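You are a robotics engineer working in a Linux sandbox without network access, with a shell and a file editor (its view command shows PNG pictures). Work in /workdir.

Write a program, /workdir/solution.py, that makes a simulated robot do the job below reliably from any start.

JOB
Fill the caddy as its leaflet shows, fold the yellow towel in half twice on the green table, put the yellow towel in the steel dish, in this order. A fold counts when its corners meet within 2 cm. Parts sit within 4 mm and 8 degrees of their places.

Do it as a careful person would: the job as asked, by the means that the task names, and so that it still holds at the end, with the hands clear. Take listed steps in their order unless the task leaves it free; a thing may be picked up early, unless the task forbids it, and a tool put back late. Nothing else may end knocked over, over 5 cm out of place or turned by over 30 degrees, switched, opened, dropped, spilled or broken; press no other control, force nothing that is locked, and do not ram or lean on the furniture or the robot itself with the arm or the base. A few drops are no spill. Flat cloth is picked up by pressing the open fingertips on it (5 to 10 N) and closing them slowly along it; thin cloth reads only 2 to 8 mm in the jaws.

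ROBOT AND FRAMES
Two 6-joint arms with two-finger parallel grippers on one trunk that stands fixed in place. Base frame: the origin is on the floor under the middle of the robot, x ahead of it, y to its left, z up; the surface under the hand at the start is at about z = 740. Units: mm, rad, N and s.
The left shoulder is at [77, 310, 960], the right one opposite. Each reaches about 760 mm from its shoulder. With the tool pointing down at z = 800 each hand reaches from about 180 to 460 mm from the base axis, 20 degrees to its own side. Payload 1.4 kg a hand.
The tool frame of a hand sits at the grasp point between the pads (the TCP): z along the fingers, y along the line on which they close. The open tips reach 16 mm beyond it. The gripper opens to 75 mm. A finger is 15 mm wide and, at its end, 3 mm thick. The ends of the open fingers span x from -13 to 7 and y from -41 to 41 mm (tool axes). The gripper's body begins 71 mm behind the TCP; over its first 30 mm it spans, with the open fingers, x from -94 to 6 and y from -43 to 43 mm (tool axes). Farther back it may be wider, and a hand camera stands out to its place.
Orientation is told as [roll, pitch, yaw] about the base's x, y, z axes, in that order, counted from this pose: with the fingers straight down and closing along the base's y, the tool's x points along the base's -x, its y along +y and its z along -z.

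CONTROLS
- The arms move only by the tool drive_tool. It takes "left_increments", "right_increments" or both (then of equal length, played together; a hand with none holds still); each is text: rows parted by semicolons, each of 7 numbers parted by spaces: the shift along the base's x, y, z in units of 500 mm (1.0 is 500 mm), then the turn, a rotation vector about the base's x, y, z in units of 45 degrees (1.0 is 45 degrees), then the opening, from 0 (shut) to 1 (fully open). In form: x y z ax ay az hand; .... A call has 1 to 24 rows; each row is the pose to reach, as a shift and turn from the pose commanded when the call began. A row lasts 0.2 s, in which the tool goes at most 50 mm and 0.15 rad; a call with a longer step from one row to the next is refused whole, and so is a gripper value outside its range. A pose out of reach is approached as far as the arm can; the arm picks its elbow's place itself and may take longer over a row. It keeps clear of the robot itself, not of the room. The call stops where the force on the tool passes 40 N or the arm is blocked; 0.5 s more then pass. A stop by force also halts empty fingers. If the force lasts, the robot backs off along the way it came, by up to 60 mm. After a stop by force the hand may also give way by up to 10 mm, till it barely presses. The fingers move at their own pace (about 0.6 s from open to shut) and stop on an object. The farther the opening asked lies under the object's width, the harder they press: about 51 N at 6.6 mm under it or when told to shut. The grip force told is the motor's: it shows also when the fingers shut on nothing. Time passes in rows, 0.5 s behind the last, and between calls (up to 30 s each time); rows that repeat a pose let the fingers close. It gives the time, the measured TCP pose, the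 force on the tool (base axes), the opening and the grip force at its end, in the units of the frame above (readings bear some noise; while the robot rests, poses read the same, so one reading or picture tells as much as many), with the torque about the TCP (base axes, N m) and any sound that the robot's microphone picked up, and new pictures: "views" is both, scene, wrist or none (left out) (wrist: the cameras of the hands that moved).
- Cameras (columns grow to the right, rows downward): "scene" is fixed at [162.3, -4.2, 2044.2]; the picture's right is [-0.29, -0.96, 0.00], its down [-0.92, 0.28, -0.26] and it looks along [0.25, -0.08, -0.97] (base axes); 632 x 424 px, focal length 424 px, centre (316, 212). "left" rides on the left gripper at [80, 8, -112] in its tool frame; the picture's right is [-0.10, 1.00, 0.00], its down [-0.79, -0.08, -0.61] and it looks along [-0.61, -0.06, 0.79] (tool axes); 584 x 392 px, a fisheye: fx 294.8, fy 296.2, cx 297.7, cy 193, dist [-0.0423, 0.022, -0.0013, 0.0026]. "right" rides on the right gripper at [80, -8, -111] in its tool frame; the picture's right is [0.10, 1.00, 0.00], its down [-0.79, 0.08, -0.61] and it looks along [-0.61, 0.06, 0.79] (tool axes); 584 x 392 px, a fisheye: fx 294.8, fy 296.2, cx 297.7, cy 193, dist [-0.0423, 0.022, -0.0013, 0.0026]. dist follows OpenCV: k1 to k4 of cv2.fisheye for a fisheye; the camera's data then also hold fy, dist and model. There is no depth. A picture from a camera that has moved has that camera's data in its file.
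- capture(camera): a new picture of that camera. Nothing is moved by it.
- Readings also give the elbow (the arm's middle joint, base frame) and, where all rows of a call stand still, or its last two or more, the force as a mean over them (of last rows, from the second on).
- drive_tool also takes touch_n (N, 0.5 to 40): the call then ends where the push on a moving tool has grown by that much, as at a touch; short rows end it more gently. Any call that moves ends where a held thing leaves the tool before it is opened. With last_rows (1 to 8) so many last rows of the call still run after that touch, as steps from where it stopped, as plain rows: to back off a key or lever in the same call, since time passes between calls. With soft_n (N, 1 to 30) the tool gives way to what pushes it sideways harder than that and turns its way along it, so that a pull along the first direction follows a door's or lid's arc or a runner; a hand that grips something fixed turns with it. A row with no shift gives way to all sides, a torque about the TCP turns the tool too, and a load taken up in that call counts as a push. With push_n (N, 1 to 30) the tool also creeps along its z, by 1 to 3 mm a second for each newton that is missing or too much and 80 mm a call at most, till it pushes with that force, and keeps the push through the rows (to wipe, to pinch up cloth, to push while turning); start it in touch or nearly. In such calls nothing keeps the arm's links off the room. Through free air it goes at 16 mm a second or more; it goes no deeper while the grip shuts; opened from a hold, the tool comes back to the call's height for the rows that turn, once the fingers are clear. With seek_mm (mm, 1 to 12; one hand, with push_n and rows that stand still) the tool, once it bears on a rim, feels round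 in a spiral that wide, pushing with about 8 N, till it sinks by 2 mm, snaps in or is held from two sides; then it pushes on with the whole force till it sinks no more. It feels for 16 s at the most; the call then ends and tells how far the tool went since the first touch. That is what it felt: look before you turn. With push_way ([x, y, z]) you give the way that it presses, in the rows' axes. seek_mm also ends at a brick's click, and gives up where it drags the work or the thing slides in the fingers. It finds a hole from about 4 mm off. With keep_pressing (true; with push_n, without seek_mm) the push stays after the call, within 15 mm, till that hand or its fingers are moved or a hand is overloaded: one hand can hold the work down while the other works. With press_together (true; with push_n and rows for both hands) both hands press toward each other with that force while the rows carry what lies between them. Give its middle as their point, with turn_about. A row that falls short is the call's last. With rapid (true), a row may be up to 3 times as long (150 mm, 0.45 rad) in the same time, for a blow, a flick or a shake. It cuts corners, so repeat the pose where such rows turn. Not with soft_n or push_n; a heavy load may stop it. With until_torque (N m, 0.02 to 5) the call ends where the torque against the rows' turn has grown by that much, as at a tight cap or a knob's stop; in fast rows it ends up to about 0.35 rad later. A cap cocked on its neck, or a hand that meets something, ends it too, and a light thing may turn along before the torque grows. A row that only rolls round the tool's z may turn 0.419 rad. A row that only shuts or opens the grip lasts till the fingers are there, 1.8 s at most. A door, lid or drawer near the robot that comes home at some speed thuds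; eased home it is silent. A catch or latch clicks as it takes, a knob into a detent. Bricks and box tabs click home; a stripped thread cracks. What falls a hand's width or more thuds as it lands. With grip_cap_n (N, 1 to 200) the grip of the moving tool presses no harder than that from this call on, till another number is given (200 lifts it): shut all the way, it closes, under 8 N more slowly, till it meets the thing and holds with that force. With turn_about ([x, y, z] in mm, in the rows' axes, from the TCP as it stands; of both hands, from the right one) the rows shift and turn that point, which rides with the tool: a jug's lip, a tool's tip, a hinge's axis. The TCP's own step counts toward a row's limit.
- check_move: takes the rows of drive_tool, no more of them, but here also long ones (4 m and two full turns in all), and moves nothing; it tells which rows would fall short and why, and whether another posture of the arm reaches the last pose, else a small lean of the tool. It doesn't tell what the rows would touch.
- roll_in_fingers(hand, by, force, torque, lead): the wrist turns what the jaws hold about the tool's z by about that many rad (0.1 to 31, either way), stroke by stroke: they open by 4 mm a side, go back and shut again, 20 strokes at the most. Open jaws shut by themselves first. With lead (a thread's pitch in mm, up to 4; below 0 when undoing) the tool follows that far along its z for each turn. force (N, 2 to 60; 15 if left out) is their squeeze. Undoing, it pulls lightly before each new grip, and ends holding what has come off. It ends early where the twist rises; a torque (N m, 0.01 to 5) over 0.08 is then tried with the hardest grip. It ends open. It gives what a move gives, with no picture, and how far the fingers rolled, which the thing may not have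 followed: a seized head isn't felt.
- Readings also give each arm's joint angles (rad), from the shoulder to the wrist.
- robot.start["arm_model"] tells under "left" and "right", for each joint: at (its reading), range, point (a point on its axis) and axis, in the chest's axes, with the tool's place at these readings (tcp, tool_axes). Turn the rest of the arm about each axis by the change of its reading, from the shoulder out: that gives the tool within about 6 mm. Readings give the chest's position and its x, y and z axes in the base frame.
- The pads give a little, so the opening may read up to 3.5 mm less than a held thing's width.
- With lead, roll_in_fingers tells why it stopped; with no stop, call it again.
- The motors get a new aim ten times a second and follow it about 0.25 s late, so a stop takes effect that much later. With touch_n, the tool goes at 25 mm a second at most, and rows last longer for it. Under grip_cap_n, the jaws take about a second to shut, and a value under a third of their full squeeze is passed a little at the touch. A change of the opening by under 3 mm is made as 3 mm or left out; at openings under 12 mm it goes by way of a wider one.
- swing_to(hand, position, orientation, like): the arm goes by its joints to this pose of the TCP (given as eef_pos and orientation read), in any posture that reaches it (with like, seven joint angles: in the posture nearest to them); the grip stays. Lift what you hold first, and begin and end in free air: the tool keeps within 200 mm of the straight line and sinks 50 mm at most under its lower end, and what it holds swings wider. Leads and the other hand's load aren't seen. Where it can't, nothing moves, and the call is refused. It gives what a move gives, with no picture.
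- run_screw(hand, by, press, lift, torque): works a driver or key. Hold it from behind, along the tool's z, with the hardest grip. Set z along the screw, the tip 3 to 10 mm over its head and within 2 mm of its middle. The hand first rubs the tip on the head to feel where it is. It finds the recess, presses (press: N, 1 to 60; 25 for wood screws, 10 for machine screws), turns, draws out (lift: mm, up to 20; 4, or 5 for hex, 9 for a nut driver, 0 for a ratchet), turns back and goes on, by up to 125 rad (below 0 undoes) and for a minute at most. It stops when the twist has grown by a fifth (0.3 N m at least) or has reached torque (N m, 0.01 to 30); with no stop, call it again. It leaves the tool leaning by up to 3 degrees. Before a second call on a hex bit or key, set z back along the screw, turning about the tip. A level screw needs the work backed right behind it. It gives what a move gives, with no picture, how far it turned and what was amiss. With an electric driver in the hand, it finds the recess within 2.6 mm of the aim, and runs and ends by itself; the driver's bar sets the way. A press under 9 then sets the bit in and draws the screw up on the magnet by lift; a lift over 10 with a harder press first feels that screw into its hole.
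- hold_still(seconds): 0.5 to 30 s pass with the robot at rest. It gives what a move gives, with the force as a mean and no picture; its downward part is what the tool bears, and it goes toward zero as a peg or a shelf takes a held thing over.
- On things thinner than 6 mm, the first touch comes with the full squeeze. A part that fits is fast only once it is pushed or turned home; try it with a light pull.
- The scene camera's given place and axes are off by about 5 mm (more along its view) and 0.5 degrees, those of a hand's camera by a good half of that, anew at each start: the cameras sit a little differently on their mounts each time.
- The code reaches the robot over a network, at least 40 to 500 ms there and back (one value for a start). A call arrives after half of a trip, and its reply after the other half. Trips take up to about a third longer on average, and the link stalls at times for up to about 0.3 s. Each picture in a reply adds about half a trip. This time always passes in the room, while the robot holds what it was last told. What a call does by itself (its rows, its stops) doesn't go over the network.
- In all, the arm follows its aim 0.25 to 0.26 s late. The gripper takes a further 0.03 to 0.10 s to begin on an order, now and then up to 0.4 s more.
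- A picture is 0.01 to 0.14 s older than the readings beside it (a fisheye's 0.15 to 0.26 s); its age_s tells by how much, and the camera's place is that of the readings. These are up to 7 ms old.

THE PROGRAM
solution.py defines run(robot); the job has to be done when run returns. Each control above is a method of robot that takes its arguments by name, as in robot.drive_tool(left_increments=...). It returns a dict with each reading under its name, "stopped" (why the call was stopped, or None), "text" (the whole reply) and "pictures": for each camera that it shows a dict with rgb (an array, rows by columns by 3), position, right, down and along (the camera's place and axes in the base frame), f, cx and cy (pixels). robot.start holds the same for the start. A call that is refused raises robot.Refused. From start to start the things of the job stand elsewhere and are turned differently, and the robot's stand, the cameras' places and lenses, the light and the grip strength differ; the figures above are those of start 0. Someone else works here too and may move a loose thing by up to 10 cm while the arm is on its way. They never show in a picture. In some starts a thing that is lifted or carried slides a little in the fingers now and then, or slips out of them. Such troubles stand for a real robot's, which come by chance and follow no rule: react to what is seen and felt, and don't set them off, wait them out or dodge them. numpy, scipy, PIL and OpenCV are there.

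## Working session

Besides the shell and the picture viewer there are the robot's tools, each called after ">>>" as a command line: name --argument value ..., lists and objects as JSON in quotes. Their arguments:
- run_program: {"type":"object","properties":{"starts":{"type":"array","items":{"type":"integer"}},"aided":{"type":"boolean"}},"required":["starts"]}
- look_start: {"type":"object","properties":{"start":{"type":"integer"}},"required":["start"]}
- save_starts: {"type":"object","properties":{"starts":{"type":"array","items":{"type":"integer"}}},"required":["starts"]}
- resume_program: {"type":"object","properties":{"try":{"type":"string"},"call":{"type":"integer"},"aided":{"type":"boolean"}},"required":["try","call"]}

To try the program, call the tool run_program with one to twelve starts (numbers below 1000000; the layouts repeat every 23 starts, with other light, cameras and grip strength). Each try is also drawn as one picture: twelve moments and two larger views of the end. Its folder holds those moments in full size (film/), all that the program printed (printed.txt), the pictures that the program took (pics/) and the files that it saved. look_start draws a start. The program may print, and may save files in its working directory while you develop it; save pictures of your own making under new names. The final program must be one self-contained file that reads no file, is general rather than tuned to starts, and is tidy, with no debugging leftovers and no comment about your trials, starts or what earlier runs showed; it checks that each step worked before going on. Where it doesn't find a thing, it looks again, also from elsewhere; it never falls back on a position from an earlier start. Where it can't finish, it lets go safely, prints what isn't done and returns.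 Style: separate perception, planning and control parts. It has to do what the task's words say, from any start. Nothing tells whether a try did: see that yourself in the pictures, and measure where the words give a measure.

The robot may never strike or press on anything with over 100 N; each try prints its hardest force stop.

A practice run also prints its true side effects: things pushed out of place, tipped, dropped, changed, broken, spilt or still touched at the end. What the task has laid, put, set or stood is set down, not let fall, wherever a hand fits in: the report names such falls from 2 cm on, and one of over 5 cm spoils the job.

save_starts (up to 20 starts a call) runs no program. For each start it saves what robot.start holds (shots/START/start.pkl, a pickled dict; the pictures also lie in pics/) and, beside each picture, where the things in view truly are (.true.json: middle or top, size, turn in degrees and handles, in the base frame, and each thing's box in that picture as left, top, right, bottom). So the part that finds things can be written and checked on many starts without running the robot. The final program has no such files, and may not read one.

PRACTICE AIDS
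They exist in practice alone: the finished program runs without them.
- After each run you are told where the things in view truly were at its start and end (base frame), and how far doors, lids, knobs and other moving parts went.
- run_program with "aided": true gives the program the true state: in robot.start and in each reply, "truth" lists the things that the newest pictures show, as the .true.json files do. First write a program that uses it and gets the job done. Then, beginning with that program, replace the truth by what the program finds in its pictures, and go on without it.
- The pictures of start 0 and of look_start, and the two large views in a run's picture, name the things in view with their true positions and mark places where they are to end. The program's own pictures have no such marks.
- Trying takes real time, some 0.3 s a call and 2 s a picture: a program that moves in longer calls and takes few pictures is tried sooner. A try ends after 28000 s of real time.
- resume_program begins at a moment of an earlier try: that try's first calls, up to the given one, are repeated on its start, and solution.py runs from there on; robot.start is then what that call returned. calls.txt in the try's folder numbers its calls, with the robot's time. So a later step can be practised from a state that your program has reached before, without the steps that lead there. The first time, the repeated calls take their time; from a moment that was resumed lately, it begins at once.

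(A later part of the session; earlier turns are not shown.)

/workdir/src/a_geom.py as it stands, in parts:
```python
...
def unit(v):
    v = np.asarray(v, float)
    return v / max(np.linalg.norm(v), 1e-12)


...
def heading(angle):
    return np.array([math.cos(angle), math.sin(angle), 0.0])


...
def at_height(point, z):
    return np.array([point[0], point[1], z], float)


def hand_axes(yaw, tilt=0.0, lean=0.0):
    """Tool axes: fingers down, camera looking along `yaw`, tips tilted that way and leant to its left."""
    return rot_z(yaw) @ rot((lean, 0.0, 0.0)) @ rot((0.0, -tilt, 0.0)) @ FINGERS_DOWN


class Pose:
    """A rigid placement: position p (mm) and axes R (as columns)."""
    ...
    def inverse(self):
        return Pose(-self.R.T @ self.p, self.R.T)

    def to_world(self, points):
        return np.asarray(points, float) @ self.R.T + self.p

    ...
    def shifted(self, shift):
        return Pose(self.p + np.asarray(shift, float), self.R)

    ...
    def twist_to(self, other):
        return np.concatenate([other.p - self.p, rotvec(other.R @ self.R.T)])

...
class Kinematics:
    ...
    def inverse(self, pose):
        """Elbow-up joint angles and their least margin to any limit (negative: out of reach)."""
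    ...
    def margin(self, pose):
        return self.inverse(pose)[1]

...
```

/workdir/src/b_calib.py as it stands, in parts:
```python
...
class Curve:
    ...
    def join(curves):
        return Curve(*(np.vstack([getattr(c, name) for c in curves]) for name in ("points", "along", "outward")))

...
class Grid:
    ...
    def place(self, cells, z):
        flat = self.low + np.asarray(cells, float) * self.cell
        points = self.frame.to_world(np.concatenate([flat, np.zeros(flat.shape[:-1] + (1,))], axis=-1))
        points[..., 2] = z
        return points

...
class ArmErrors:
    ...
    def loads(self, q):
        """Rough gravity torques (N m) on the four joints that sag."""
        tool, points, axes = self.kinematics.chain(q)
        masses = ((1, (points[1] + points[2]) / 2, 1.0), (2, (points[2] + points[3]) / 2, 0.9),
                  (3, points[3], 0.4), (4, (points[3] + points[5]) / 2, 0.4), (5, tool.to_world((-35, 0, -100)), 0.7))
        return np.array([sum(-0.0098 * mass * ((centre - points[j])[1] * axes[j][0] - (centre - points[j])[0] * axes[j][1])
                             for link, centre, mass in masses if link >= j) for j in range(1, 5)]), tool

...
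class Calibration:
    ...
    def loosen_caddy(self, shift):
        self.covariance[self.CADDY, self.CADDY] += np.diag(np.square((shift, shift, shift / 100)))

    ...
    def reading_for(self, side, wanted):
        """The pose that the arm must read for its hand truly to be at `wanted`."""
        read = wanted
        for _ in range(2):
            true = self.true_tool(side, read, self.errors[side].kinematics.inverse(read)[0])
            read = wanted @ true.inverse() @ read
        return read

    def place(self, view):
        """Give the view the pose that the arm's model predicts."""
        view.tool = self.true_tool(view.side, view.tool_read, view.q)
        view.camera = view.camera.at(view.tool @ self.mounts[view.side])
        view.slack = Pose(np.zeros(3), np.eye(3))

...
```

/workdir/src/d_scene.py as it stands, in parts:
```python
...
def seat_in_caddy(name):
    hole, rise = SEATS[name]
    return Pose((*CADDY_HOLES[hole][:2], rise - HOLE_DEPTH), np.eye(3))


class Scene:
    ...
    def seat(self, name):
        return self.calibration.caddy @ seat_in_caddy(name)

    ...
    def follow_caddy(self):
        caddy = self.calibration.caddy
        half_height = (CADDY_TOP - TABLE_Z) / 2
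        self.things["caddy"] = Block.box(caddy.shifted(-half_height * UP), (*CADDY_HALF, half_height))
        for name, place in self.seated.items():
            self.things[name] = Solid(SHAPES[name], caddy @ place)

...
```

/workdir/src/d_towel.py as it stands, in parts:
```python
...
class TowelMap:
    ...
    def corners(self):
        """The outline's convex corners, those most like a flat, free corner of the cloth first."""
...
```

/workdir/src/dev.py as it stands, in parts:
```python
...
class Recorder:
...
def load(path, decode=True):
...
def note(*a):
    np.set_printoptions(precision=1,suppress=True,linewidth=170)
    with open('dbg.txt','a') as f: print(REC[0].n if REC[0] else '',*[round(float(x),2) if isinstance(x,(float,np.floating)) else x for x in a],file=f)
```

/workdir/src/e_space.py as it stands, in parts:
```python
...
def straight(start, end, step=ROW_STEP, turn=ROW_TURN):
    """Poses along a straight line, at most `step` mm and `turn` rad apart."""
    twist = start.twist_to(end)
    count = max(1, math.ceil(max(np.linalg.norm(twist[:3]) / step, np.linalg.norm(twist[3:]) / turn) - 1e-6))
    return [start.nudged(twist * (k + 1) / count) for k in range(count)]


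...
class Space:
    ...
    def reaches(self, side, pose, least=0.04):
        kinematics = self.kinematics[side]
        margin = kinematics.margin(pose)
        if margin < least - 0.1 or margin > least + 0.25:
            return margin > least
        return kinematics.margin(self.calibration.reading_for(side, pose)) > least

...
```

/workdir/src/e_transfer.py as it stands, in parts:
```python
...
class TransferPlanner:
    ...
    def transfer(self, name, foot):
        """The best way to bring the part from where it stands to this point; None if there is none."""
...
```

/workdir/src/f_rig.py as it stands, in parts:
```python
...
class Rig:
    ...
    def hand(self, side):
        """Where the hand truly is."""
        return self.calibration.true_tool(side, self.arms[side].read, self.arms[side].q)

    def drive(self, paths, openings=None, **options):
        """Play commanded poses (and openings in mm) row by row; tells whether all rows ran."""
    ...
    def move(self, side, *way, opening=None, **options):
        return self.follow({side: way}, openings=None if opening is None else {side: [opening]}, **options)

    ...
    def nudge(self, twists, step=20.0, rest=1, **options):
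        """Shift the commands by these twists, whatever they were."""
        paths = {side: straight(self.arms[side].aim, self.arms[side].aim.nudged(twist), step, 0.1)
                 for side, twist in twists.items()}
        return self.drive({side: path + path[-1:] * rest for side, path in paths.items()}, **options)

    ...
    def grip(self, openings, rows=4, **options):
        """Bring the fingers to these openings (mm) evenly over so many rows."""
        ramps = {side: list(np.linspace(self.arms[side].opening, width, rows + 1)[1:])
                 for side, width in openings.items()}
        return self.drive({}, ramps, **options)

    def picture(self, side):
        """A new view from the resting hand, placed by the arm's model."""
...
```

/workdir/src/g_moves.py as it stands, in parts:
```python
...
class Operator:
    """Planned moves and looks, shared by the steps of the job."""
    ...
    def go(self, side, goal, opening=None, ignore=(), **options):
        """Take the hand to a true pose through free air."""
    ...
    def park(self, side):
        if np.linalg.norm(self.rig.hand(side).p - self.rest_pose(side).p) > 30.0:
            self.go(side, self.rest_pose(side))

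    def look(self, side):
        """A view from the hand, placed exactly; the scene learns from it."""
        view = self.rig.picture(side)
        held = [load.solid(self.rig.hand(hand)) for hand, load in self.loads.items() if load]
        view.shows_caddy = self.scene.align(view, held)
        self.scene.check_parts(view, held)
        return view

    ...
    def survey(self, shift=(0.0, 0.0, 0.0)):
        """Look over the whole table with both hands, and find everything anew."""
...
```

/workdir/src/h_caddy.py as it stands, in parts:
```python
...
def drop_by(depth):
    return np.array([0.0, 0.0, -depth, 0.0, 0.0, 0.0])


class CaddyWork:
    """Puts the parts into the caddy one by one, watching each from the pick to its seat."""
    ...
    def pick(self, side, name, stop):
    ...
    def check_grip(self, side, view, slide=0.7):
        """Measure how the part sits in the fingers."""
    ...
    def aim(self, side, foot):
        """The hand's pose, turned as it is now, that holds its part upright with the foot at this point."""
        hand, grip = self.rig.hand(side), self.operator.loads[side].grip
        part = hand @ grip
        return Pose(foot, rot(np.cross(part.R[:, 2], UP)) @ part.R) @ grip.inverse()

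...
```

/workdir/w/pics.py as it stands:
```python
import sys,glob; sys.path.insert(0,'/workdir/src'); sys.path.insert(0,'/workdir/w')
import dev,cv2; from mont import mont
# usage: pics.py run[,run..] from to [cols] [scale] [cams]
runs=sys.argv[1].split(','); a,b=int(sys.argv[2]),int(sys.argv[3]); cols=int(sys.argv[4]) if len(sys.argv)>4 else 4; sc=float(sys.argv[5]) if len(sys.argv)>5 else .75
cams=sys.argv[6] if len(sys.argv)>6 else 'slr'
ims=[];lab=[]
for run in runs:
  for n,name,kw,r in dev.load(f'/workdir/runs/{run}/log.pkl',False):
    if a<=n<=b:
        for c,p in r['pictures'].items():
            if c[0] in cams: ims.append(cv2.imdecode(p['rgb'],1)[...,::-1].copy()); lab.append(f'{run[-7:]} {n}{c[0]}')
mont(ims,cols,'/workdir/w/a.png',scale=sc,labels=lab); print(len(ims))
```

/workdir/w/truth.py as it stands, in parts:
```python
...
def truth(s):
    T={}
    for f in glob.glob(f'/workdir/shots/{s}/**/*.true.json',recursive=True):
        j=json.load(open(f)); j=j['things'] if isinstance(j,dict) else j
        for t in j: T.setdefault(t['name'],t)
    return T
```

```bash
cd /workdir; cat > solution.py <<'EOF'
import sys; sys.path.insert(0,'/workdir/src')
from h_caddy import *
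import dev,pickle
NAMES={'bowl':'lather bowl','soap':'soap cake','lid':'bowl lid','wax':'wax stick','oil':'beard oil','talc':'talc shaker','flask':'aftershave flask','brush':'lather brush'}
def rows(arm,poses):
    return '; '.join(' '.join(f'{x:.5f}' for x in [*t[:3]/500,*t[3:]/(math.pi/4),arm.opening/75]) for t in (arm.aim.twist_to(p) for p in poses))
def probe(op,robot,rng):
    out=[]
    for k in range(130):
        side=SIDES[k%2]; sg=1 if side=='right' else -1; arm=op.rig.arms[side]; K=arm.kinematics
        az=sg*rng.uniform(-.5,1.5); tilt=rng.uniform(-.1,.85); turn=rng.uniform(-1.7,1.7); z=rng.choice([rng.uniform(760,860),rng.uniform(760,1150)])
        R=hand_axes(az+turn,tilt); end=K.base*[1,1,0]+z*UP+60*heading(az); a=None
        for az0,r in itertools.product((az,az*.7),(440,400,360)):
            P=Pose(K.base*[1,1,0]+z*UP+r*heading(az0),R)
            if K.margin(P)>.1 and P.p[0]>300: a=P; break
        if a is None:
            a=Pose(at_height((330,K.base[1]+sg*300),z),R)
            if K.margin(a)<.1: continue
        if rng.random()<.5: end=at_height((40,a.p[1]+rng.uniform(-100,100)),z)
        try: r=robot.check_move(**{side+'_increments':rows(arm,[a,Pose(end,R)])})
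        except robot.Refused: continue
        out.append((side,a.p,end,R,r['text']))
    pickle.dump((out,op.rig.kinematics),open('probe.pkl','wb'))
def run(robot):
    robot=dev.Recorder(robot); op=Operator(robot); op.survey(); w=CaddyWork(op); rig=op.rig; sc=op.scene
    rng=np.random.default_rng(int(abs(robot.truth['wooden caddy']['centre'][0]*7)))
    for s in SIDES: op.park(s)
    probe(op,robot,rng)
    for name in ('bowl','lid','talc','wax'):
      try:
        tr=w.planner.transfer(name,sc.seat(name).p); side=tr.side; w.pick(side,name,tr.pick); load=op.loads[side]; arm=rig.arms[side]
        stop=w.planner.place(side,name,sc.seat(name).p,load.grip); mouth=CADDY_TOP if name!='lid' else 789; seatz=sc.seat(name).p[2]
        op.go(side,stop.pose.shifted((mouth+14-seatz)*UP)); r=SHAPES[name].corners[1,0]
        for trial,m in enumerate('SCPSCPC'):
            view=op.look(side); w.check_grip(side,view); t0=rig.reply['t']; c0=np.array(robot.truth['wooden caddy']['centre'])
            off=(2.5 if trial<6 else 0)*heading(rng.uniform(0,6.28)); H=view.slack.to_world(at_height(sc.seat(name).p,mouth))+off
            G=w.aim(side,H); cmd=lambda P:op.calibration.reading_for(side,P); down=min(mouth-seatz,10)
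            if m=='S':
                rig.move(side,G.shifted(2*UP),step=6)
                rig.drive({side:[arm.aim]*2},push_n=8,seek_mm=5,push_way=[0,0,-1]); note('   seek',[l[:200] for l in rig.reply['text'].split('\n') if 'seek' in l or 'felt' in l or 'sank' in l],rig.reply['stopped'])
            elif m=='P':
                rig.move(side,G.shifted(2*UP),step=6); path=[]
                for k in range(24):
                    j=k//2; path.append(cmd(G.shifted(min(j*.6,4.5)*heading(j*1.25)+(-11 if k%2==0 else 0)*UP)))
                rig.drive({side:path+[cmd(G.shifted(-down*UP))]*3})
            else:
                d=unit(at_height(-G.R[:,0],0)); part=G@load.grip; ax=np.cross(UP,d)
                if not op.space.reaches(side,Pose(H,rot(.17*ax))@Pose(H,np.eye(3)).inverse()@G,.1): d=-d; ax=-ax
                def at(a,s,z): L=H+r*d; return cmd(Pose(L+s*d+z*UP,rot(a*ax))@Pose(L,np.eye(3)).inverse()@G)
                a=.17; p=[at(a,-4,4),at(a,-4,0),at(a,-4,-4),at(a,-2,-6),at(a,1,-6),at(a,3.5,-7),at(a*.7,4,-9),at(a*.35,3,-10),at(0,1.5,-down-2),at(0,0,-down-2),at(0,0,-down-2)]
                rig.drive({side:straight(arm.aim,p[0],10,.07)+p})
            foot=(rig.hand(side)@load.grip).p; t1=rig.reply['t']; rig.picture(side); T=robot.truth[NAMES[name]]
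            note('TRIAL',name,m,'IN' if T['foot_top_z'][0]<mouth-3.5 else 'out','depth',mouth-foot[2],mouth-T['foot_top_z'][0],'tilt',T['tilt'],'caddy',(np.array(robot.truth['wooden caddy']['centre'])-c0)[:2],'t',t1-t0,'f',arm.force)
            if trial==6: break
            rig.move(side,rig.hand(side).shifted((mouth+14-foot[2])*UP),step=6); op.calibration.loosen_caddy(2.0)
        rig.nudge({side:drop_by(foot[2]-seatz+1)},step=5); rig.grip({side:stop.opening},2); op.loads[side]=None; sc.seated[name]=seat_in_caddy(name); sc.follow_caddy()
        rig.move(side,rig.hand(side).shifted(stop.above.p-stop.pose.p+10*UP),step=20.)
      except Trouble as e:
        note('TROUBLE',e)
        if any(op.loads.values()): return
EOF
```

```text
(no output)
```

>>> run_program --starts '[0,5,8,12]' --aided true

```text
start 0: the program ran to its end; ended at 363 s after 275 calls; force stops 1, the hardest at 40 N; side effects: none; picture: runs/015_start0/film.png
truly, at the start (base frame, mm): wooden caddy middle [334.0, 148.0, 752.0], turned -96.0 degrees; lather bowl middle [417.0, 372.0, 761.0], turned -16.0 degrees; lather brush middle [556.0, 194.0, 785.0], turned 5.0 degrees; wax stick middle [612.0, -77.0, 768.0], turned -128.0 degrees; aftershave flask middle [515.0, 263.0, 785.0], turned 12.0 degrees; talc shaker middle [639.0, 294.0, 777.0], turned -107.0 degrees; beard oil middle [645.0, 29.0, 772.0], turned 129.0 degrees; soap cake middle [424.0, -49.0, 753.0], turned 31.0 degrees; bowl lid middle [453.0, 175.0, 753.0], turned -81.0 degrees; yellow towel middle [457.0, -196.0, 761.0], its own corners [[446.0, -113.0, 746.0], [368.0, -255.0, 748.0], [489.0, -355.0, 743.0], [538.0, -161.0, 743.0]], 32% lying open; green table top [610.0, -150.0, 740.0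], turned -90.0 degrees; steel dish top [445.0, -535.0, 744.0], turned -90.0 degrees
truly, at the end (base frame, mm): wooden caddy middle [312.0, 175.0, 752.0], turned -110.0 degrees; lather bowl middle [485.0, 340.0, 761.0], turned -18.0 degrees; lather brush middle [556.0, 194.0, 785.0], turned 5.0 degrees; wax stick middle [298.0, 165.0, 792.0], turned -82.0 degrees; aftershave flask middle [515.0, 263.0, 785.0], turned 12.0 degrees; talc shaker middle [296.0, 21.0, 754.0], turned 159.0 degrees; beard oil middle [645.0, 29.0, 772.0], turned 129.0 degrees; soap cake middle [424.0, -49.0, 753.0], turned 31.0 degrees; bowl lid middle [324.0, 241.0, 771.0], turned -98.0 degrees; yellow towel middle [457.0, -196.0, 761.0], its own corners [[446.0, -113.0, 746.0], [368.0, -255.0, 748.0], [489.0, -355.0, 743.0], [538.0, -161.0, 743.0]], 32% lying open; green table top [610.0, -150.0, 740.0], turned -90.0 degrees; steel dish top [445.0, -535.0, 744.0], turned -90.0 degrees; label feeder middle [491.0, 830.0, 777.0], turned -90.0 degrees

start 5: the program ran to its end; ended at 349 s after 285 calls; force stops 1, the hardest at 40 N; side effects: wax stick is still touched; picture: runs/015_start5/film.png
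truly, at the start (base frame, mm): wooden caddy middle [375.0, 71.0, 752.0], turned -88.0 degrees; lather bowl middle [329.0, 259.0, 761.0], turned -68.0 degrees; lather brush middle [510.0, 57.0, 785.0], turned -52.0 degrees; wax stick middle [490.0, 246.0, 768.0], turned -128.0 degrees; aftershave flask middle [607.0, 209.0, 785.0], turned 103.0 degrees; talc shaker middle [497.0, 134.0, 777.0], turned -48.0 degrees; beard oil middle [585.0, -126.0, 772.0], turned 150.0 degrees; soap cake middle [636.0, 46.0, 753.0], turned -65.0 degrees; bowl lid middle [548.0, -47.0, 753.0], turned 24.0 degrees; yellow towel middle [443.0, -212.0, 761.0], its own corners [[462.0, -148.0, 743.0], [347.0, -257.0, 752.0], [440.0, -371.0, 743.0], [538.0, -183.0, 743.0]], 33% lying open; green table top [560.0, -200.0, 740.0], turned -90.0 degrees; steel dish top [395.0, -585.0, 744.0], turned -90.0 degrees; label feeder middle [441.0, 780.0, 777.0], turned -90.0 degrees; steel dish middle [395.0, -585.0, 755.0], turned -90.0 degrees
truly, at the end (base frame, mm): wooden caddy middle [299.0, 32.0, 752.0], turned -84.0 degrees; lather bowl middle [276.0, 97.0, 776.0], turned -104.0 degrees; lather brush middle [510.0, 57.0, 785.0], turned -52.0 degrees; wax stick middle [266.0, 30.0, 776.0], turned -165.0 degrees; aftershave flask middle [607.0, 209.0, 785.0], turned 103.0 degrees; talc shaker middle [510.0, 127.0, 754.0], turned -35.0 degrees; beard oil middle [585.0, -126.0, 772.0], turned 150.0 degrees; soap cake middle [636.0, 46.0, 753.0], turned -65.0 degrees; bowl lid middle [347.0, 103.0, 777.0], turned 49.0 degrees; yellow towel middle [443.0, -212.0, 761.0], its own corners [[462.0, -148.0, 743.0], [347.0, -257.0, 752.0], [440.0, -371.0, 743.0], [538.0, -183.0, 743.0]], 33%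 lying open; green table top [560.0, -200.0, 740.0], turned -90.0 degrees; steel dish top [395.0, -585.0, 744.0], turned -90.0 degrees; steel dish middle [395.0, -585.0, 755.0], turned -90.0 degrees

start 8: the program ran to its end; ended at 320 s after 283 calls; force stops 0; side effects: none; picture: runs/015_start8/film.png
truly, at the start (base frame, mm): wooden caddy middle [250.0, 231.0, 752.0], turned -95.0 degrees; lather bowl middle [385.0, 203.0, 761.0], turned -94.0 degrees; lather brush middle [252.0, 383.0, 785.0], turned -72.0 degrees; wax stick middle [560.0, 437.0, 768.0], turned -12.0 degrees; aftershave flask middle [431.0, 91.0, 785.0], turned -108.0 degrees; talc shaker middle [447.0, 218.0, 777.0], turned -97.0 degrees; beard oil middle [537.0, 151.0, 772.0], turned -37.0 degrees; soap cake middle [513.0, 28.0, 753.0], turned 155.0 degrees; bowl lid middle [487.0, 306.0, 753.0], turned 87.0 degrees; yellow towel middle [402.0, -67.0, 758.0], its own corners [[403.0, 20.0, 743.0], [307.0, -121.0, 749.0], [417.0, -231.0, 743.0], [489.0, -41.0, 743.0]], 35% lying open; green table top [510.0, -100.0, 740.0], turned -90.0 degrees; steel dish top [345.0, -485.0, 744.0], turned -90.0 degrees
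truly, at the end (base frame, mm): wooden caddy middle [243.0, 233.0, 752.0], turned -92.0 degrees; lather bowl middle [234.0, 300.0, 768.0], turned -124.0 degrees; lather brush middle [252.0, 383.0, 785.0], turned -72.0 degrees; wax stick middle [214.0, 238.0, 775.0], turned -94.0 degrees; aftershave flask middle [431.0, 91.0, 785.0], turned -108.0 degrees; talc shaker middle [476.0, 212.0, 754.0], turned -72.0 degrees; beard oil middle [537.0, 151.0, 772.0], turned -37.0 degrees; soap cake middle [513.0, 28.0, 753.0], turned 155.0 degrees; bowl lid middle [221.0, 287.0, 802.0], turned 55.0 degrees; yellow towel middle [402.0, -67.0, 758.0], its own corners [[403.0, 20.0, 743.0], [307.0, -121.0, 749.0], [417.0, -231.0, 743.0], [489.0, -41.0, 743.0]], 35% lying open; green table top [510.0, -100.0, 740.0], turned -90.0 degrees; steel dish top [345.0, -485.0, 744.0], turned -90.0 degrees; steel dish middle [345.0, -485.0, 755.0], turned -90.0 degrees

start 12: the program ran to its end; ended at 328 s after 226 calls; force stops 1, the hardest at 40 N; side effects: lather bowl is still touched; wax stick is still touched; picture: runs/015_start12/film.png
truly, at the start (base frame, mm): wooden caddy middle [295.0, 86.0, 752.0], turned -86.0 degrees; lather bowl middle [332.0, 258.0, 761.0], turned -32.0 degrees; lather brush middle [448.0, 267.0, 785.0], turned 114.0 degrees; wax stick middle [386.0, -142.0, 768.0], turned -139.0 degrees; aftershave flask middle [465.0, -139.0, 785.0], turned -73.0 degrees; talc shaker middle [403.0, 114.0, 777.0], turned -60.0 degrees; beard oil middle [553.0, 252.0, 772.0], turned -27.0 degrees; soap cake middle [475.0, -6.0, 753.0], turned 91.0 degrees; bowl lid middle [482.0, 78.0, 753.0], turned 173.0 degrees; yellow towel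 middle [452.0, -309.0, 758.0], its own corners [[456.0, -243.0, 743.0], [369.0, -373.0, 747.0], [488.0, -469.0, 743.0], [540.0, -273.0, 743.0]], 33% lying open; green table top [560.0, -250.0, 740.0], turned -90.0 degrees; steel dish top [395.0, -635.0, 744.0], turned -90.0 degrees; label feeder middle [441.0, 730.0, 777.0], turned -90.0 degrees
truly, at the end (base frame, mm): wooden caddy middle [298.0, 80.0, 752.0], turned -86.0 degrees; lather bowl middle [262.0, 509.0, 956.0], turned 28.0 degrees; lather brush middle [448.0, 267.0, 785.0], turned 114.0 degrees; wax stick middle [264.0, 85.0, 776.0], turned -113.0 degrees; aftershave flask middle [465.0, -139.0, 785.0], turned -73.0 degrees; talc shaker middle [545.0, 209.0, 754.0], turned -156.0 degrees; beard oil middle [553.0, 252.0, 772.0], turned -27.0 degrees; soap cake middle [475.0, -6.0, 753.0], turned 91.0 degrees; bowl lid middle [502.0, 88.0, 753.0], turned 172.0 degrees; yellow towel middle [452.0, -309.0, 758.0], its own corners [[456.0, -243.0, 743.0], [369.0, -373.0, 747.0], [488.0, -469.0, 743.0], [540.0, -273.0, 743.0]], 33% lying open; green table top [560.0, -250.0, 740.0], turned -90.0 degrees; steel dish top [395.0, -635.0, 744.0], turned -90.0 degrees; label feeder middle [441.0, 730.0, 777.0], turned -90.0 degrees
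truly, parts that move: mailer right inner wall turns from 90 (shut) to 0 (open) degrees: -0 at the start, -0 to -0 on the way, -0 at the end; mailer right wall top turns from 90 (shut) to 0 (open) degrees: -0 at the start, -0 to -0 on the way, -0 at the end
```

```bash
cd /workdir; for r in runs/015_*; do echo $r; grep -E "TRIAL|TROUBLE|gripped" $r/dbg.txt | cut -c1-120 | sed 's/TRIAL //'; done; grep -h seek runs/015_start8/dbg.txt | cut -c1-330 | head -4
```

```text
runs/015_start0
130 TROUBLE the bowl has been moved
139 gripped lid 12.8 [-1.8  1.  -1.4]
146 lid S IN depth 26.38 28.0 tilt 3 caddy [0. 0.] t 21.1 f [-0.2 -0.6  8.7]
150 lid C IN depth 21.75 26.0 tilt 7 caddy [0. 0.] t 4.0 f [ 0.1  0.1 -0.4]
156 lid P IN depth 17.12 20.0 tilt 5 caddy [0. 0.] t 8.9 f [0.1 0.4 0.5]
161 lid S IN depth 27.27 29.0 tilt 4 caddy [0. 1.] t 20.2 f [-0.2 -0.2  9.1]
165 lid C IN depth 20.45 23.0 tilt 5 caddy [0. 0.] t 3.7 f [ 1.1 -1.3 -1.3]
171 lid P IN depth 15.13 16.0 tilt 3 caddy [0. 0.] t 8.7 f [0.3 0.4 1.2]
175 lid C IN depth 20.11 22.0 tilt 3 caddy [0. 0.] t 3.7 f [ 0.1 -0.5 -1.3]
188 gripped talc 26.7 [-0.3 -0.2 -1.3]
195 talc S out depth -0.03 1.0 tilt 4 caddy [ 0. -1.] t 18.9 f [-0.1  0.5  8.9]
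199 talc C IN depth 3.43 4.0 tilt 9 caddy [0. 0.] t 4.0 f [ 0.6  1.9 12.8]
204 talc P IN depth 14.74 18.0 tilt 13 caddy [-13.  14.] t 6.0 f [0.6 1.3 4. ]
209 talc S IN depth 13.8 18.0 tilt 15 caddy [ 12. -12.] t 19.2 f [-2.6  2.8  9.3]
213 talc C IN depth 14.12 18.0 tilt 13 caddy [ 5. -5.] t 4.0 f [-2.1  0.6  8.1]
219 talc P IN depth 12.26 16.0 tilt 23 caddy [ 6. -5.] t 8.7 f [-2.9  3.6 10. ]
223 talc C out depth -2.91 2.0 tilt 19 caddy [0. 0.] t 4.2 f [-0.2 -0.9  4.6]
236 gripped wax 18.0 [1.2 0.6 0.1]
243 wax S out depth -0.07 2.0 tilt 15 caddy [0. 1.] t 20.7 f [-0.3 -0.4  8.3]
247 wax C out depth 2.59 0.0 tilt 1 caddy [0. 0.] t 4.5 f [-0.3 -1.7 16.7]
253 wax P out depth 2.6 0.0 tilt 1 caddy [0. 0.] t 8.6 f [-0.5 -1.2 17.8]
258 wax S out depth 1.01 0.0 tilt 3 caddy [0. 0.] t 18.8 f [ 0.4 -0.3  9.8]
262 wax C out depth 1.86 0.0 tilt 1 caddy [0. 0.] t 3.9 f [-1.7 -2.9 16.9]
268 wax P out depth 1.79 0.0 tilt 1 caddy [0. 0.] t 8.6 f [ 0.1 -0.2 16. ]
272 wax C out depth 2.08 0.0 tilt 1 caddy [0. 0.] t 3.9 f [-2.6 -4.5 15.4]
runs/015_start12
129 gripped bowl 56.2 [-0.2 -0.4 -1. ]
136 bowl S IN depth 2.8 4.0 tilt 2 caddy [ 0. -1.] t 20.3 f [-0.9  1.8  9.2]
140 bowl C IN depth 16.13 17.0 tilt 0 caddy [ 0. -1.] t 4.6 f [0.8 0.1 3.9]
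146 bowl P IN depth 3.98 5.0 tilt 1 caddy [0. 0.] t 9.7 f [-0.2  4.2 16.2]
151 bowl S IN depth 3.48 5.0 tilt 1 caddy [0. 0.] t 19.9 f [-0.5  2.8  9.5]
155 bowl C IN depth 15.72 17.0 tilt 0 caddy [ 2. -2.] t 4.6 f [0.3 0.5 6.4]
161 bowl P IN depth 3.36 5.0 tilt 1 caddy [0. 0.] t 10.0 f [-0.9  3.4 14.9]
165 bowl C out depth -0.05 2.0 tilt 2 caddy [0. 0.] t 4.6 f [-1.7  2.1 17. ]
174 TROUBLE the lid is not where it was
176 TROUBLE the talc is not where it was
187 gripped wax 18.0 [ 0.1  0.3 -0.2]
194 wax S IN depth 16.8 17.0 tilt 1 caddy [0. 0.] t 10.3 f [-0.1  0.2  7. ]
198 wax C IN depth 11.94 11.0 tilt 0 caddy [0. 0.] t 4.7 f [-0.4 -1.3  0.3]
204 wax P IN depth 14.12 13.0 tilt 1 caddy [0. 0.] t 9.7 f [ 1.6  3.1 -0.5]
209 wax S IN depth 18.35 17.0 tilt 2 caddy [0. 0.] t 21.8 f [-0.5 -0.9  8.5]
213 wax C IN depth 18.21 17.0 tilt 1 caddy [0. 0.] t 4.7 f [-2.3 -5.1  6.2]
219 wax P IN depth 18.2 17.0 tilt 1 caddy [0. 0.] t 10.1 f [2.1 1.6 7.4]
223 wax C IN depth 18.1 17.0 tilt 1 caddy [0. 0.] t 4.6 f [-1.2 -3.6  7.8]
runs/015_start5
142 gripped bowl 56.4 [-0.9  0.1 -0.3]
149 bowl S IN depth 15.98 18.0 tilt 2 caddy [0. 0.] t 20.4 f [-1.3  0.4  8.6]
153 bowl C IN depth 16.54 17.0 tilt 0 caddy [-1.  0.] t 3.8 f [-0.1  0.4  7.2]
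159 bowl P IN depth 16.46 17.0 tilt 0 caddy [0. 0.] t 8.4 f [1.  0.7 7.2]
164 bowl S IN depth 15.62 18.0 tilt 2 caddy [0. 0.] t 19.2 f [-0.4  2.2  8.9]
168 bowl C IN depth 16.09 18.0 tilt 2 caddy [-4. -7.] t 3.8 f [1.  1.9 8.2]
174 bowl P IN depth 15.39 18.0 tilt 4 caddy [0. 0.] t 8.5 f [-0.7  0.6  7.8]
178 bowl C IN depth 14.63 19.0 tilt 5 caddy [1. 1.] t 3.8 f [-0.7 -0.2  8.8]
191 gripped lid 12.5 [ 0.  -0.5 -0.4]
198 lid S IN depth 3.08 12.0 tilt 11 caddy [0. 0.] t 16.9 f [1.  1.6 8. ]
202 lid C IN depth 5.94 8.0 tilt 1 caddy [0. 0.] t 4.5 f [2.2 2.6 0.1]
208 lid P out depth 1.32 3.0 tilt 1 caddy [0. 0.] t 8.4 f [3.1 4.5 2. ]
213 lid S IN depth 18.68 23.0 tilt 5 caddy [0. 0.] t 7.2 f [-0.2 -0.3  4.5]
217 lid C IN depth 4.11 6.0 tilt 1 caddy [0. 0.] t 4.1 f [4.  5.3 0.2]
223 lid P IN depth 6.6 8.0 tilt 1 caddy [0. 0.] t 8.5 f [3.2 3.3 0.9]
227 lid C out depth -0.89 2.0 tilt 3 caddy [0. 0.] t 4.0 f [3.9 4.9 1.5]
236 TROUBLE the talc is not where it was
246 gripped wax 18.2 [-1.   0.9 -0.8]
253 wax S IN depth 18.71 17.0 tilt 3 caddy [0. 0.] t 20.3 f [-0.5  1.1  8.9]
257 wax C IN depth 19.18 17.0 tilt 0 caddy [-2.  0.] t 3.8 f [ 2.6 -0.9  6.4]
263 wax P IN depth 19.01 17.0 tilt 1 caddy [-1.  0.] t 8.2 f [1.7 1.  5.3]
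268 wax S IN depth 19.38 17.0 tilt 1 caddy [0. 0.] t 19.8 f [0.9 1.4 9.1]
272 wax C IN depth 18.96 17.0 tilt 4 caddy [-17.  -3.] t 3.7 f [1.9 0.  7.3]
278 wax P IN depth 18.86 17.0 tilt 4 caddy [0. 0.] t 8.4 f [0.7 0.5 6.2]
282 wax C IN depth 18.69 18.0 tilt 8 caddy [0. 0.] t 3.9 f [ 1.  -0.8  8.9]
runs/015_start8
143 gripped bowl 56.7 [-1.4  0.2 -1. ]
150 bowl S IN depth 5.78 9.0 tilt 5 caddy [0. 0.] t 19.0 f [ 0.2 -1.9  8.8]
154 bowl C out depth 1.75 3.0 tilt 4 caddy [0. 0.] t 3.5 f [-0.6 -0.2 27.4]
160 bowl P IN depth 2.61 8.0 tilt 13 caddy [0. 0.] t 8.5 f [ 0.1  1.5 21. ]
165 bowl S out depth 2.31 3.0 tilt 4 caddy [0. 0.] t 18.6 f [-0.7  0.3  9.1]
169 bowl C IN depth 14.43 17.0 tilt 6 caddy [-2.  1.] t 3.7 f [ 1.4 -1.1  0.2]
174 bowl P IN depth 3.93 7.0 tilt 10 caddy [0. 0.] t 2.5 f [-1.4  0.   6.5]
178 bowl C IN depth 12.97 18.0 tilt 13 caddy [0. 0.] t 3.1 f [ 0.2 -1.2 -0.1]
190 gripped lid 12.4 [ 0.7 -0.1  0.2]
197 lid S out depth -0.46 1.0 tilt 2 caddy [0. 0.] t 19.0 f [-0.6 -0.2  9.3]
201 lid C out depth 0.22 1.0 tilt 1 caddy [0. 0.] t 3.6 f [-1.4 -0.6 20.3]
207 lid P out depth 0.28 2.0 tilt 3 caddy [0. 0.] t 8.2 f [-0.1  0.  18.8]
212 lid S out depth -0.92 0.0 tilt 2 caddy [0. 0.] t 18.7 f [-0.1 -0.1  9.5]
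216 lid C out depth 0.43 2.0 tilt 3 caddy [0. 0.] t 3.6 f [-0.6 -0.9 22.5]
222 lid P out depth 0.03 2.0 tilt 4 caddy [0. 0.] t 8.2 f [ 0.9 -0.3 19.4]
226 lid C out depth 0.08 2.0 tilt 3 caddy [0. 0.] t 3.7 f [ 0.2 -1.9 20.7]
235 TROUBLE the talc is not where it was
245 gripped wax 20.2 [-1.8 -0.9 -3.3]
252 wax S out depth 0.44 0.0 tilt 1 caddy [0. 0.] t 18.4 f [-0.6  1.1  9.3]
256 wax C out depth 3.18 1.0 tilt 3 caddy [0. 0.] t 3.6 f [-2.2  0.9 28.5]
261 wax P out depth 1.49 1.0 tilt 4 caddy [0. 0.] t 5.3 f [-1.5  0.5 22.4]
266 wax S out depth 0.33 1.0 tilt 3 caddy [0. 0.] t 18.4 f [-1.   0.5  9.1]
270 wax C IN depth 16.24 17.0 tilt 2 caddy [0. 0.] t 3.5 f [ 0.5 -1.4  0.1]
276 wax P out depth 2.3 1.0 tilt 3 caddy [0. 0.] t 8.3 f [-2.   3.8 24.4]
280 wax C IN depth 16.61 17.0 tilt 1 caddy [0. 0.] t 3.7 f [ 1.2 -1.7 -1.1]
149    seek [] None
164    seek [] None
196    seek [] None
211    seek [] None
```

```bash
cd /workdir; cat > w/ev.py <<'EOF'
"""events: true moves of things between captures"""
import sys,glob; sys.path.insert(0,'/workdir/src'); import dev,numpy as np
for run in sorted(glob.glob(f'/workdir/runs/{sys.argv[1]}')):
    print(run[14:]); last={}; th=float(sys.argv[2]) if len(sys.argv)>2 else 8; only=sys.argv[3].split(',') if len(sys.argv)>3 else None
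    for n,name,kw,r in dev.load(run+'/log.pkl',False):
        if r.get('stopped'): print('  ',n,'STOP',r['stopped'][:70])
        for t in r.get('truth',[]) or []:
            if 'centre' not in t or (only and not any(o in t['name'] for o in only)): continue
            c=np.array(t['centre']); k=t['name']
            if k in last and np.linalg.norm(c-last[k][1])>th: print('  ',last[k][0],'->',n,k,last[k][1].astype(int),c.astype(int),'tilt',t.get('tilt')); last[k]=(n,c)
            last[k]=(n,last[k][1] if k in last else c)
EOF
python3 w/ev.py '015_start[58]' 12 talc,caddy; python3 w/ev.py 015_start0 12 bowl | head -4;  python3 - <<'EOF'
import sys,glob; sys.path.insert(0,'/workdir/src'); import dev,numpy as np
for n,name,kw,r in dev.load('/workdir/runs/015_start12/log.pkl',False):
    if 'seek_mm' in kw and n<200: print(n,[l for l in r['text'].split('\n') if not l.startswith(('left_','right_','chest','t:'))])
EOF
sed -n 1,14p runs/015_start12/dbg.txt | cut -c1-150
```

```text
015_start5
   166 -> 167 wooden caddy [375  71 752] [365  55 752] tilt 0
   174 -> 175 wooden caddy [365  55 752] [356  44 752] tilt 0
   197 STOP stopped in row 2 (right hand): it sank and bears again, or is held fro
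   212 STOP stopped in row 2 (right hand): it sank and bears again, or is held fro
   235 STOP stopped in row 3 (left hand): the force on the tool passed its limit a
   234 -> 235 talc shaker [497 134 777] [510 127 754] tilt 90
   268 -> 269 wooden caddy [356  44 752] [337  39 752] tilt 0
   270 -> 271 wooden caddy [337  39 752] [320  36 752] tilt 0
   278 -> 279 wooden caddy [320  36 752] [299  32 752] tilt 0
015_start8
   232 -> 233 talc shaker [447 218 777] [476 212 754] tilt 90
015_start0
   128 -> 129 lather bowl [417 372 761] [482 341 761] tilt 0
   140 -> 141 bowl lid [453 175 753] [453 175 774] tilt 0
   141 -> 142 bowl lid [453 175 774] [329 215 814] tilt 0
135 ["left joints allow a turn about the tool's z of: [2.094, -2.094]", 'the left tool went since the first touch: [1.1, -1.5, 0.8]']
150 ["left joints allow a turn about the tool's z of: [2.094, -2.094]", 'the left tool went since the first touch: [1.4, -0.1, 0.0]']
193 ["right joints allow a turn about the tool's z of: [2.094, -2.094]", 'the right tool went since the first touch: [0.8, 0.8, -16.6]', 'stops so far: 1, the hardest at 40 N', 'stopped in row 2 (right hand): it sank and bears again, or is held from two sides; the commanded pose is now the measured one']
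124 sight bowl 0.81 [333.7 265.  741.2] [334.4 264.9 740. ] True
127 sight bowl 0.61 [333.5 265.1 741.2] [333.6 265.  741.2] True
129 gripped bowl 56.2 [-0.2 -0.4 -1. ]
130   grip 0.66 [-0.3 -0.6  0.  -0.1  0.1 -0. ] True
133   grip 0.64 [ 0.3  0.   0.   0.  -0.8  0. ] True
135    seek [] None
136 TRIAL bowl S IN depth 2.8 4.0 tilt 2 caddy [ 0. -1.] t 20.3 f [-0.9  1.8  9.2]
138   grip 0.62 [ 0.4 -0.2  0.2  0.1 -1.1 -0. ] True
140 TRIAL bowl C IN depth 16.13 17.0 tilt 0 caddy [ 0. -1.] t 4.6 f [0.8 0.1 3.9]
142   grip 0.59 [ 0.5  0.1  0.2  0.1 -0.8 -0. ] True
146 TRIAL bowl P IN depth 3.98 5.0 tilt 1 caddy [0. 0.] t 9.7 f [-0.2  4.2 16.2]
148   grip 0.67 [ 0.3  0.1  0.4  0.1 -0.9 -0. ] True
150    seek [] None
151 TRIAL bowl S IN depth 3.48 5.0 tilt 1 caddy [0. 0.] t 19.9 f [-0.5  2.8  9.5]
```

```bash
cd /workdir; python3 w/pics.py 015_start12 128 170 4 0.62
```

```text
16
```

View /workdir/w/a.png

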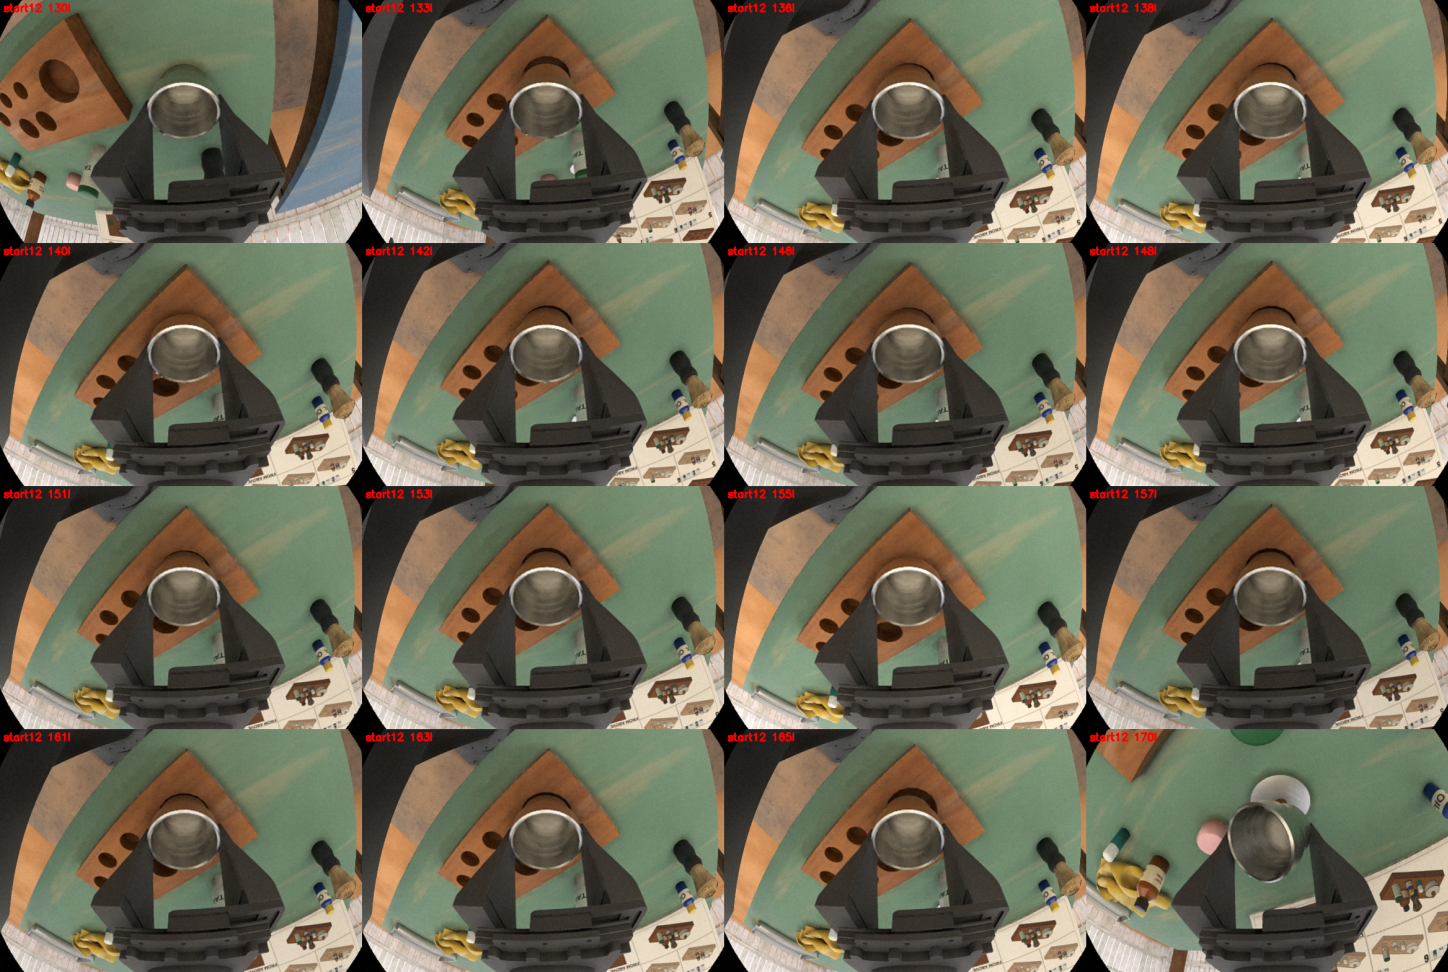

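```bash
cd /workdir; grep -E "^2(2[6-9]|3[0-6])" runs/015_start8/dbg.txt runs/015_start5/dbg.txt | cut -c1-150; python3 - <<'EOF'
import sys,glob; sys.path.insert(0,'/workdir/src'); import dev,numpy as np
for run,a,b in (('8',226,236),('5',228,237)):
  for n,name,kw,r in dev.load(f'/workdir/runs/015_start{run}/log.pkl',False):
    if a<=n<=b and 'left_eef_pos' in r: print(n,name,[(k[0],v.count(';')+1) for k,v in kw.items() if 'incr' in k],*[(np.round(r[s+'_eef_pos']).tolist(),np.round(r[s+'_orientation'],1).tolist(),r[s+'_grip_width']) for s in ('left','right') if s+'_increments' in kw])
EOF
python3 w/pics.py 015_start8,015_start5 226 236 4 0.62
```

```text
runs/015_start8/dbg.txt:226 TRIAL lid C out depth 0.08 2.0 tilt 3 caddy [0. 0.] t 3.7 f [ 0.2 -1.9 20.7]
runs/015_start8/dbg.txt:231 sight talc 0.69 [442.7 215.  739.4] [442.4 215.1 740. ] None
runs/015_start8/dbg.txt:235 sight talc 0.1 [443.  213.5 739.7] [442.7 215.  739.4] None
runs/015_start8/dbg.txt:235 TROUBLE the talc is not where it was
runs/015_start5/dbg.txt:227 TRIAL lid C out depth -0.89 2.0 tilt 3 caddy [0. 0.] t 4.0 f [3.9 4.9 1.5]
runs/015_start5/dbg.txt:233 sight talc 0.72 [492.4 132.1 740.7] [492.8 131.8 740. ] True
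runs/015_start5/dbg.txt:236 sight talc 0.14 [491.6 132.5 740.6] [492.4 132.1 740.7] True
runs/015_start5/dbg.txt:236 TROUBLE the talc is not where it was
227 drive_tool [('l', 3)] ([221.0, 292.0, 818.0], [-0.1, -0.0, -0.5], 12.4)
228 drive_tool [('l', 2)] ([224.0, 292.0, 815.0], [-0.1, -0.0, -0.5], 20.5)
229 drive_tool [('l', 4)] ([218.0, 286.0, 840.0], [-0.1, -0.0, -0.5], 19.4)
230 drive_tool [('l', 9)] ([439.0, 209.0, 840.0], [-0.0, -0.1, -0.3], 44.3)
232 drive_tool [('l', 5)] ([455.0, 222.0, 824.0], [0.0, -0.1, -0.3], 44.6)
233 drive_tool [('l', 3)] ([429.0, 206.0, 774.0], [-0.1, -0.0, -0.3], 44.3)
234 drive_tool [('l', 3)] ([442.0, 214.0, 797.0], [0.0, -0.1, -0.3], 44.3)
236 drive_tool [('l', 10)] ([554.0, 429.0, 825.0], [-0.0, -0.3, 0.2], 35.4)
228 drive_tool [('r', 3)] ([340.0, 125.0, 829.0], [-0.0, -0.5, 1.0], 12.5)
229 drive_tool [('r', 2)] ([337.0, 123.0, 824.0], [-0.0, -0.5, 1.0], 19.8)
230 drive_tool [('r', 4)] ([336.0, 120.0, 853.0], [-0.0, -0.5, 1.0], 19.8)
231 drive_tool [('r', 24)] ([270.0, -531.0, 959.0], [-0.0, -0.1, -0.8], 19.8)
232 drive_tool [('l', 17)] ([487.0, 122.0, 833.0], [-0.1, -0.1, -0.3], 44.5)
234 drive_tool [('l', 5)] ([487.0, 122.0, 831.0], [-0.1, -0.1, -0.3], 44.5)
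235 drive_tool [('l', 3)] ([507.0, 147.0, 785.0], [0.0, -0.1, -0.3], 44.5)
237 drive_tool [('l', 7)] ([489.0, 246.0, 825.0], [-0.0, -0.1, -0.1], 35.6)
6
```

View /workdir/w/a.png

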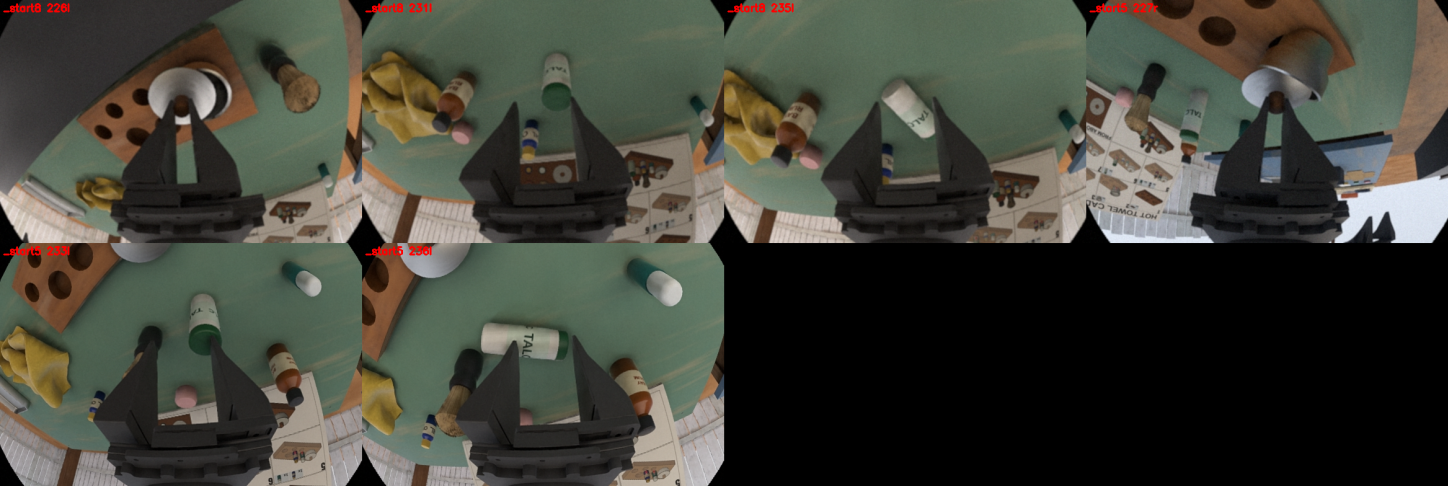

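```bash
cd /workdir; python3 - <<'EOF'
import sys,glob; sys.path.insert(0,'/workdir/src'); import dev,numpy as np
np.set_printoptions(precision=1,suppress=True,linewidth=170)
for run,a,b in (('8',232,233),('5',234,235)):
  for n,name,kw,r in dev.load(f'/workdir/runs/015_start{run}/log.pkl',False):
    if a<=n<=b and 'left_eef_pos' in r:
        print(n,(np.array([[float(x) for x in row.split()] for row in kw['left_increments'].split(';')])*[500,500,500,45,45,45,75]).round(1).tolist(),r['left_wrist_force'])
EOF
cat runs/015_start5/dbg.txt | sed -n 1,40p | grep -v TRIAL | cut -c1-100 | tail -22
```

```text
232 [[0.6, 0.9, -0.8, -0.0, 0.0, -0.0, 44.0], [0.6, 0.8, -14.9, -0.0, 0.0, -0.0, 44.0], [0.6, 0.8, -28.9, -0.0, 0.0, -0.0, 44.0], [0.7, 0.7, -43.0, -0.0, 0.0, -0.0, 44.0], [0.7, 0.7, -43.0, -0.0, 0.0, -0.0, 44.0]] [-2.7, 2.1, 5.3]
233 [[-5.0, -2.5, -10.9, -0.3, 2.0, -0.2, 44.0], [-10.1, -5.1, -21.8, -0.6, 3.9, -0.4, 44.0], [-10.1, -5.1, -21.8, -0.6, 3.9, -0.4, 44.0]] [-1.9, 0.0, 1.1]
234 [[-1.3, -1.0, 0.8, 0.0, -0.1, 0.1, 44.0], [-1.3, -1.1, -13.2, 0.0, -0.1, 0.1, 44.0], [-1.3, -1.2, -27.2, 0.0, -0.1, 0.1, 44.0], [-1.3, -1.3, -41.3, 0.0, -0.1, 0.1, 44.0], [-1.3, -1.3, -41.3, 0.0, -0.1, 0.1, 44.0]] [0.7, -0.2, 16.3]
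235 [[4.1, 8.1, -13.5, 1.8, 0.0, 0.1, 44.0], [8.3, 16.1, -27.0, 3.6, 0.1, 0.3, 44.0], [8.3, 16.1, -27.0, 3.6, 0.1, 0.3, 44.0]] [0.1, 0.1, 0.5]
146   grip 0.59 [-0.2 -0.2  0.2  0.1 -0.6  0. ] True
148    seek [] None
151   grip 0.6 [ 0.1  0.   0.3 -0.  -0.2 -0. ] True
155   grip 0.59 [-0.1 -0.   0.2  0.  -0.4 -0. ] True
161   grip 0.68 [ 0.1  0.1  0.2  0.  -0.5  0. ] True
163    seek [] None
166   grip 0.68 [-0.7 -0.1 -0.1  0.1  1.3  0. ] True
170   grip 0.67 [ 0.1  0.1  0.2  0.1 -0.1  0. ] False
176   grip 0.65 [-0.3 -0.1  0.3  0.  -0.1  0. ] False
184 sight lid 1.0 [540.6 -49.  741.1] [541.4 -48.4 740. ] None
188 sight lid 0.89 [540.3 -46.6 742. ] [541.1 -46.  741.1] None
191 gripped lid 12.5 [ 0.  -0.5 -0.4]
192   grip 0.93 [ 0.1 -0.2  0.2 -0.2 -0.2  0. ] None
195   grip 0.83 [-0.4 -0.1  0.5 -0.2  0.2 -0. ] False
197    seek ['stopped in row 2 (right hand): it sank and bears again, or is held from two sides; the
200   grip 0.57 [ 0.1 -0.1 -0.  -0.   0.5  0. ] False
204   grip 0.68 [-0.4  0.1  0.2 -0.1  0.2  0. ] False
210   grip 0.85 [-0.1 -0.   0.1 -0.   0.2  0. ] False
212    seek ['stopped in row 2 (right hand): it sank and bears again, or is held from two sides; the
215   grip 0.7 [-0.2  0.1  0.  -0.1 -0.  -0. ] False
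219   grip 0.77 [-0.2  0.   0.2 -0.   0.3  0. ] False
225   grip 0.64 [ 0.  -0.  -0.   0.  -0.1 -0. ] True
```

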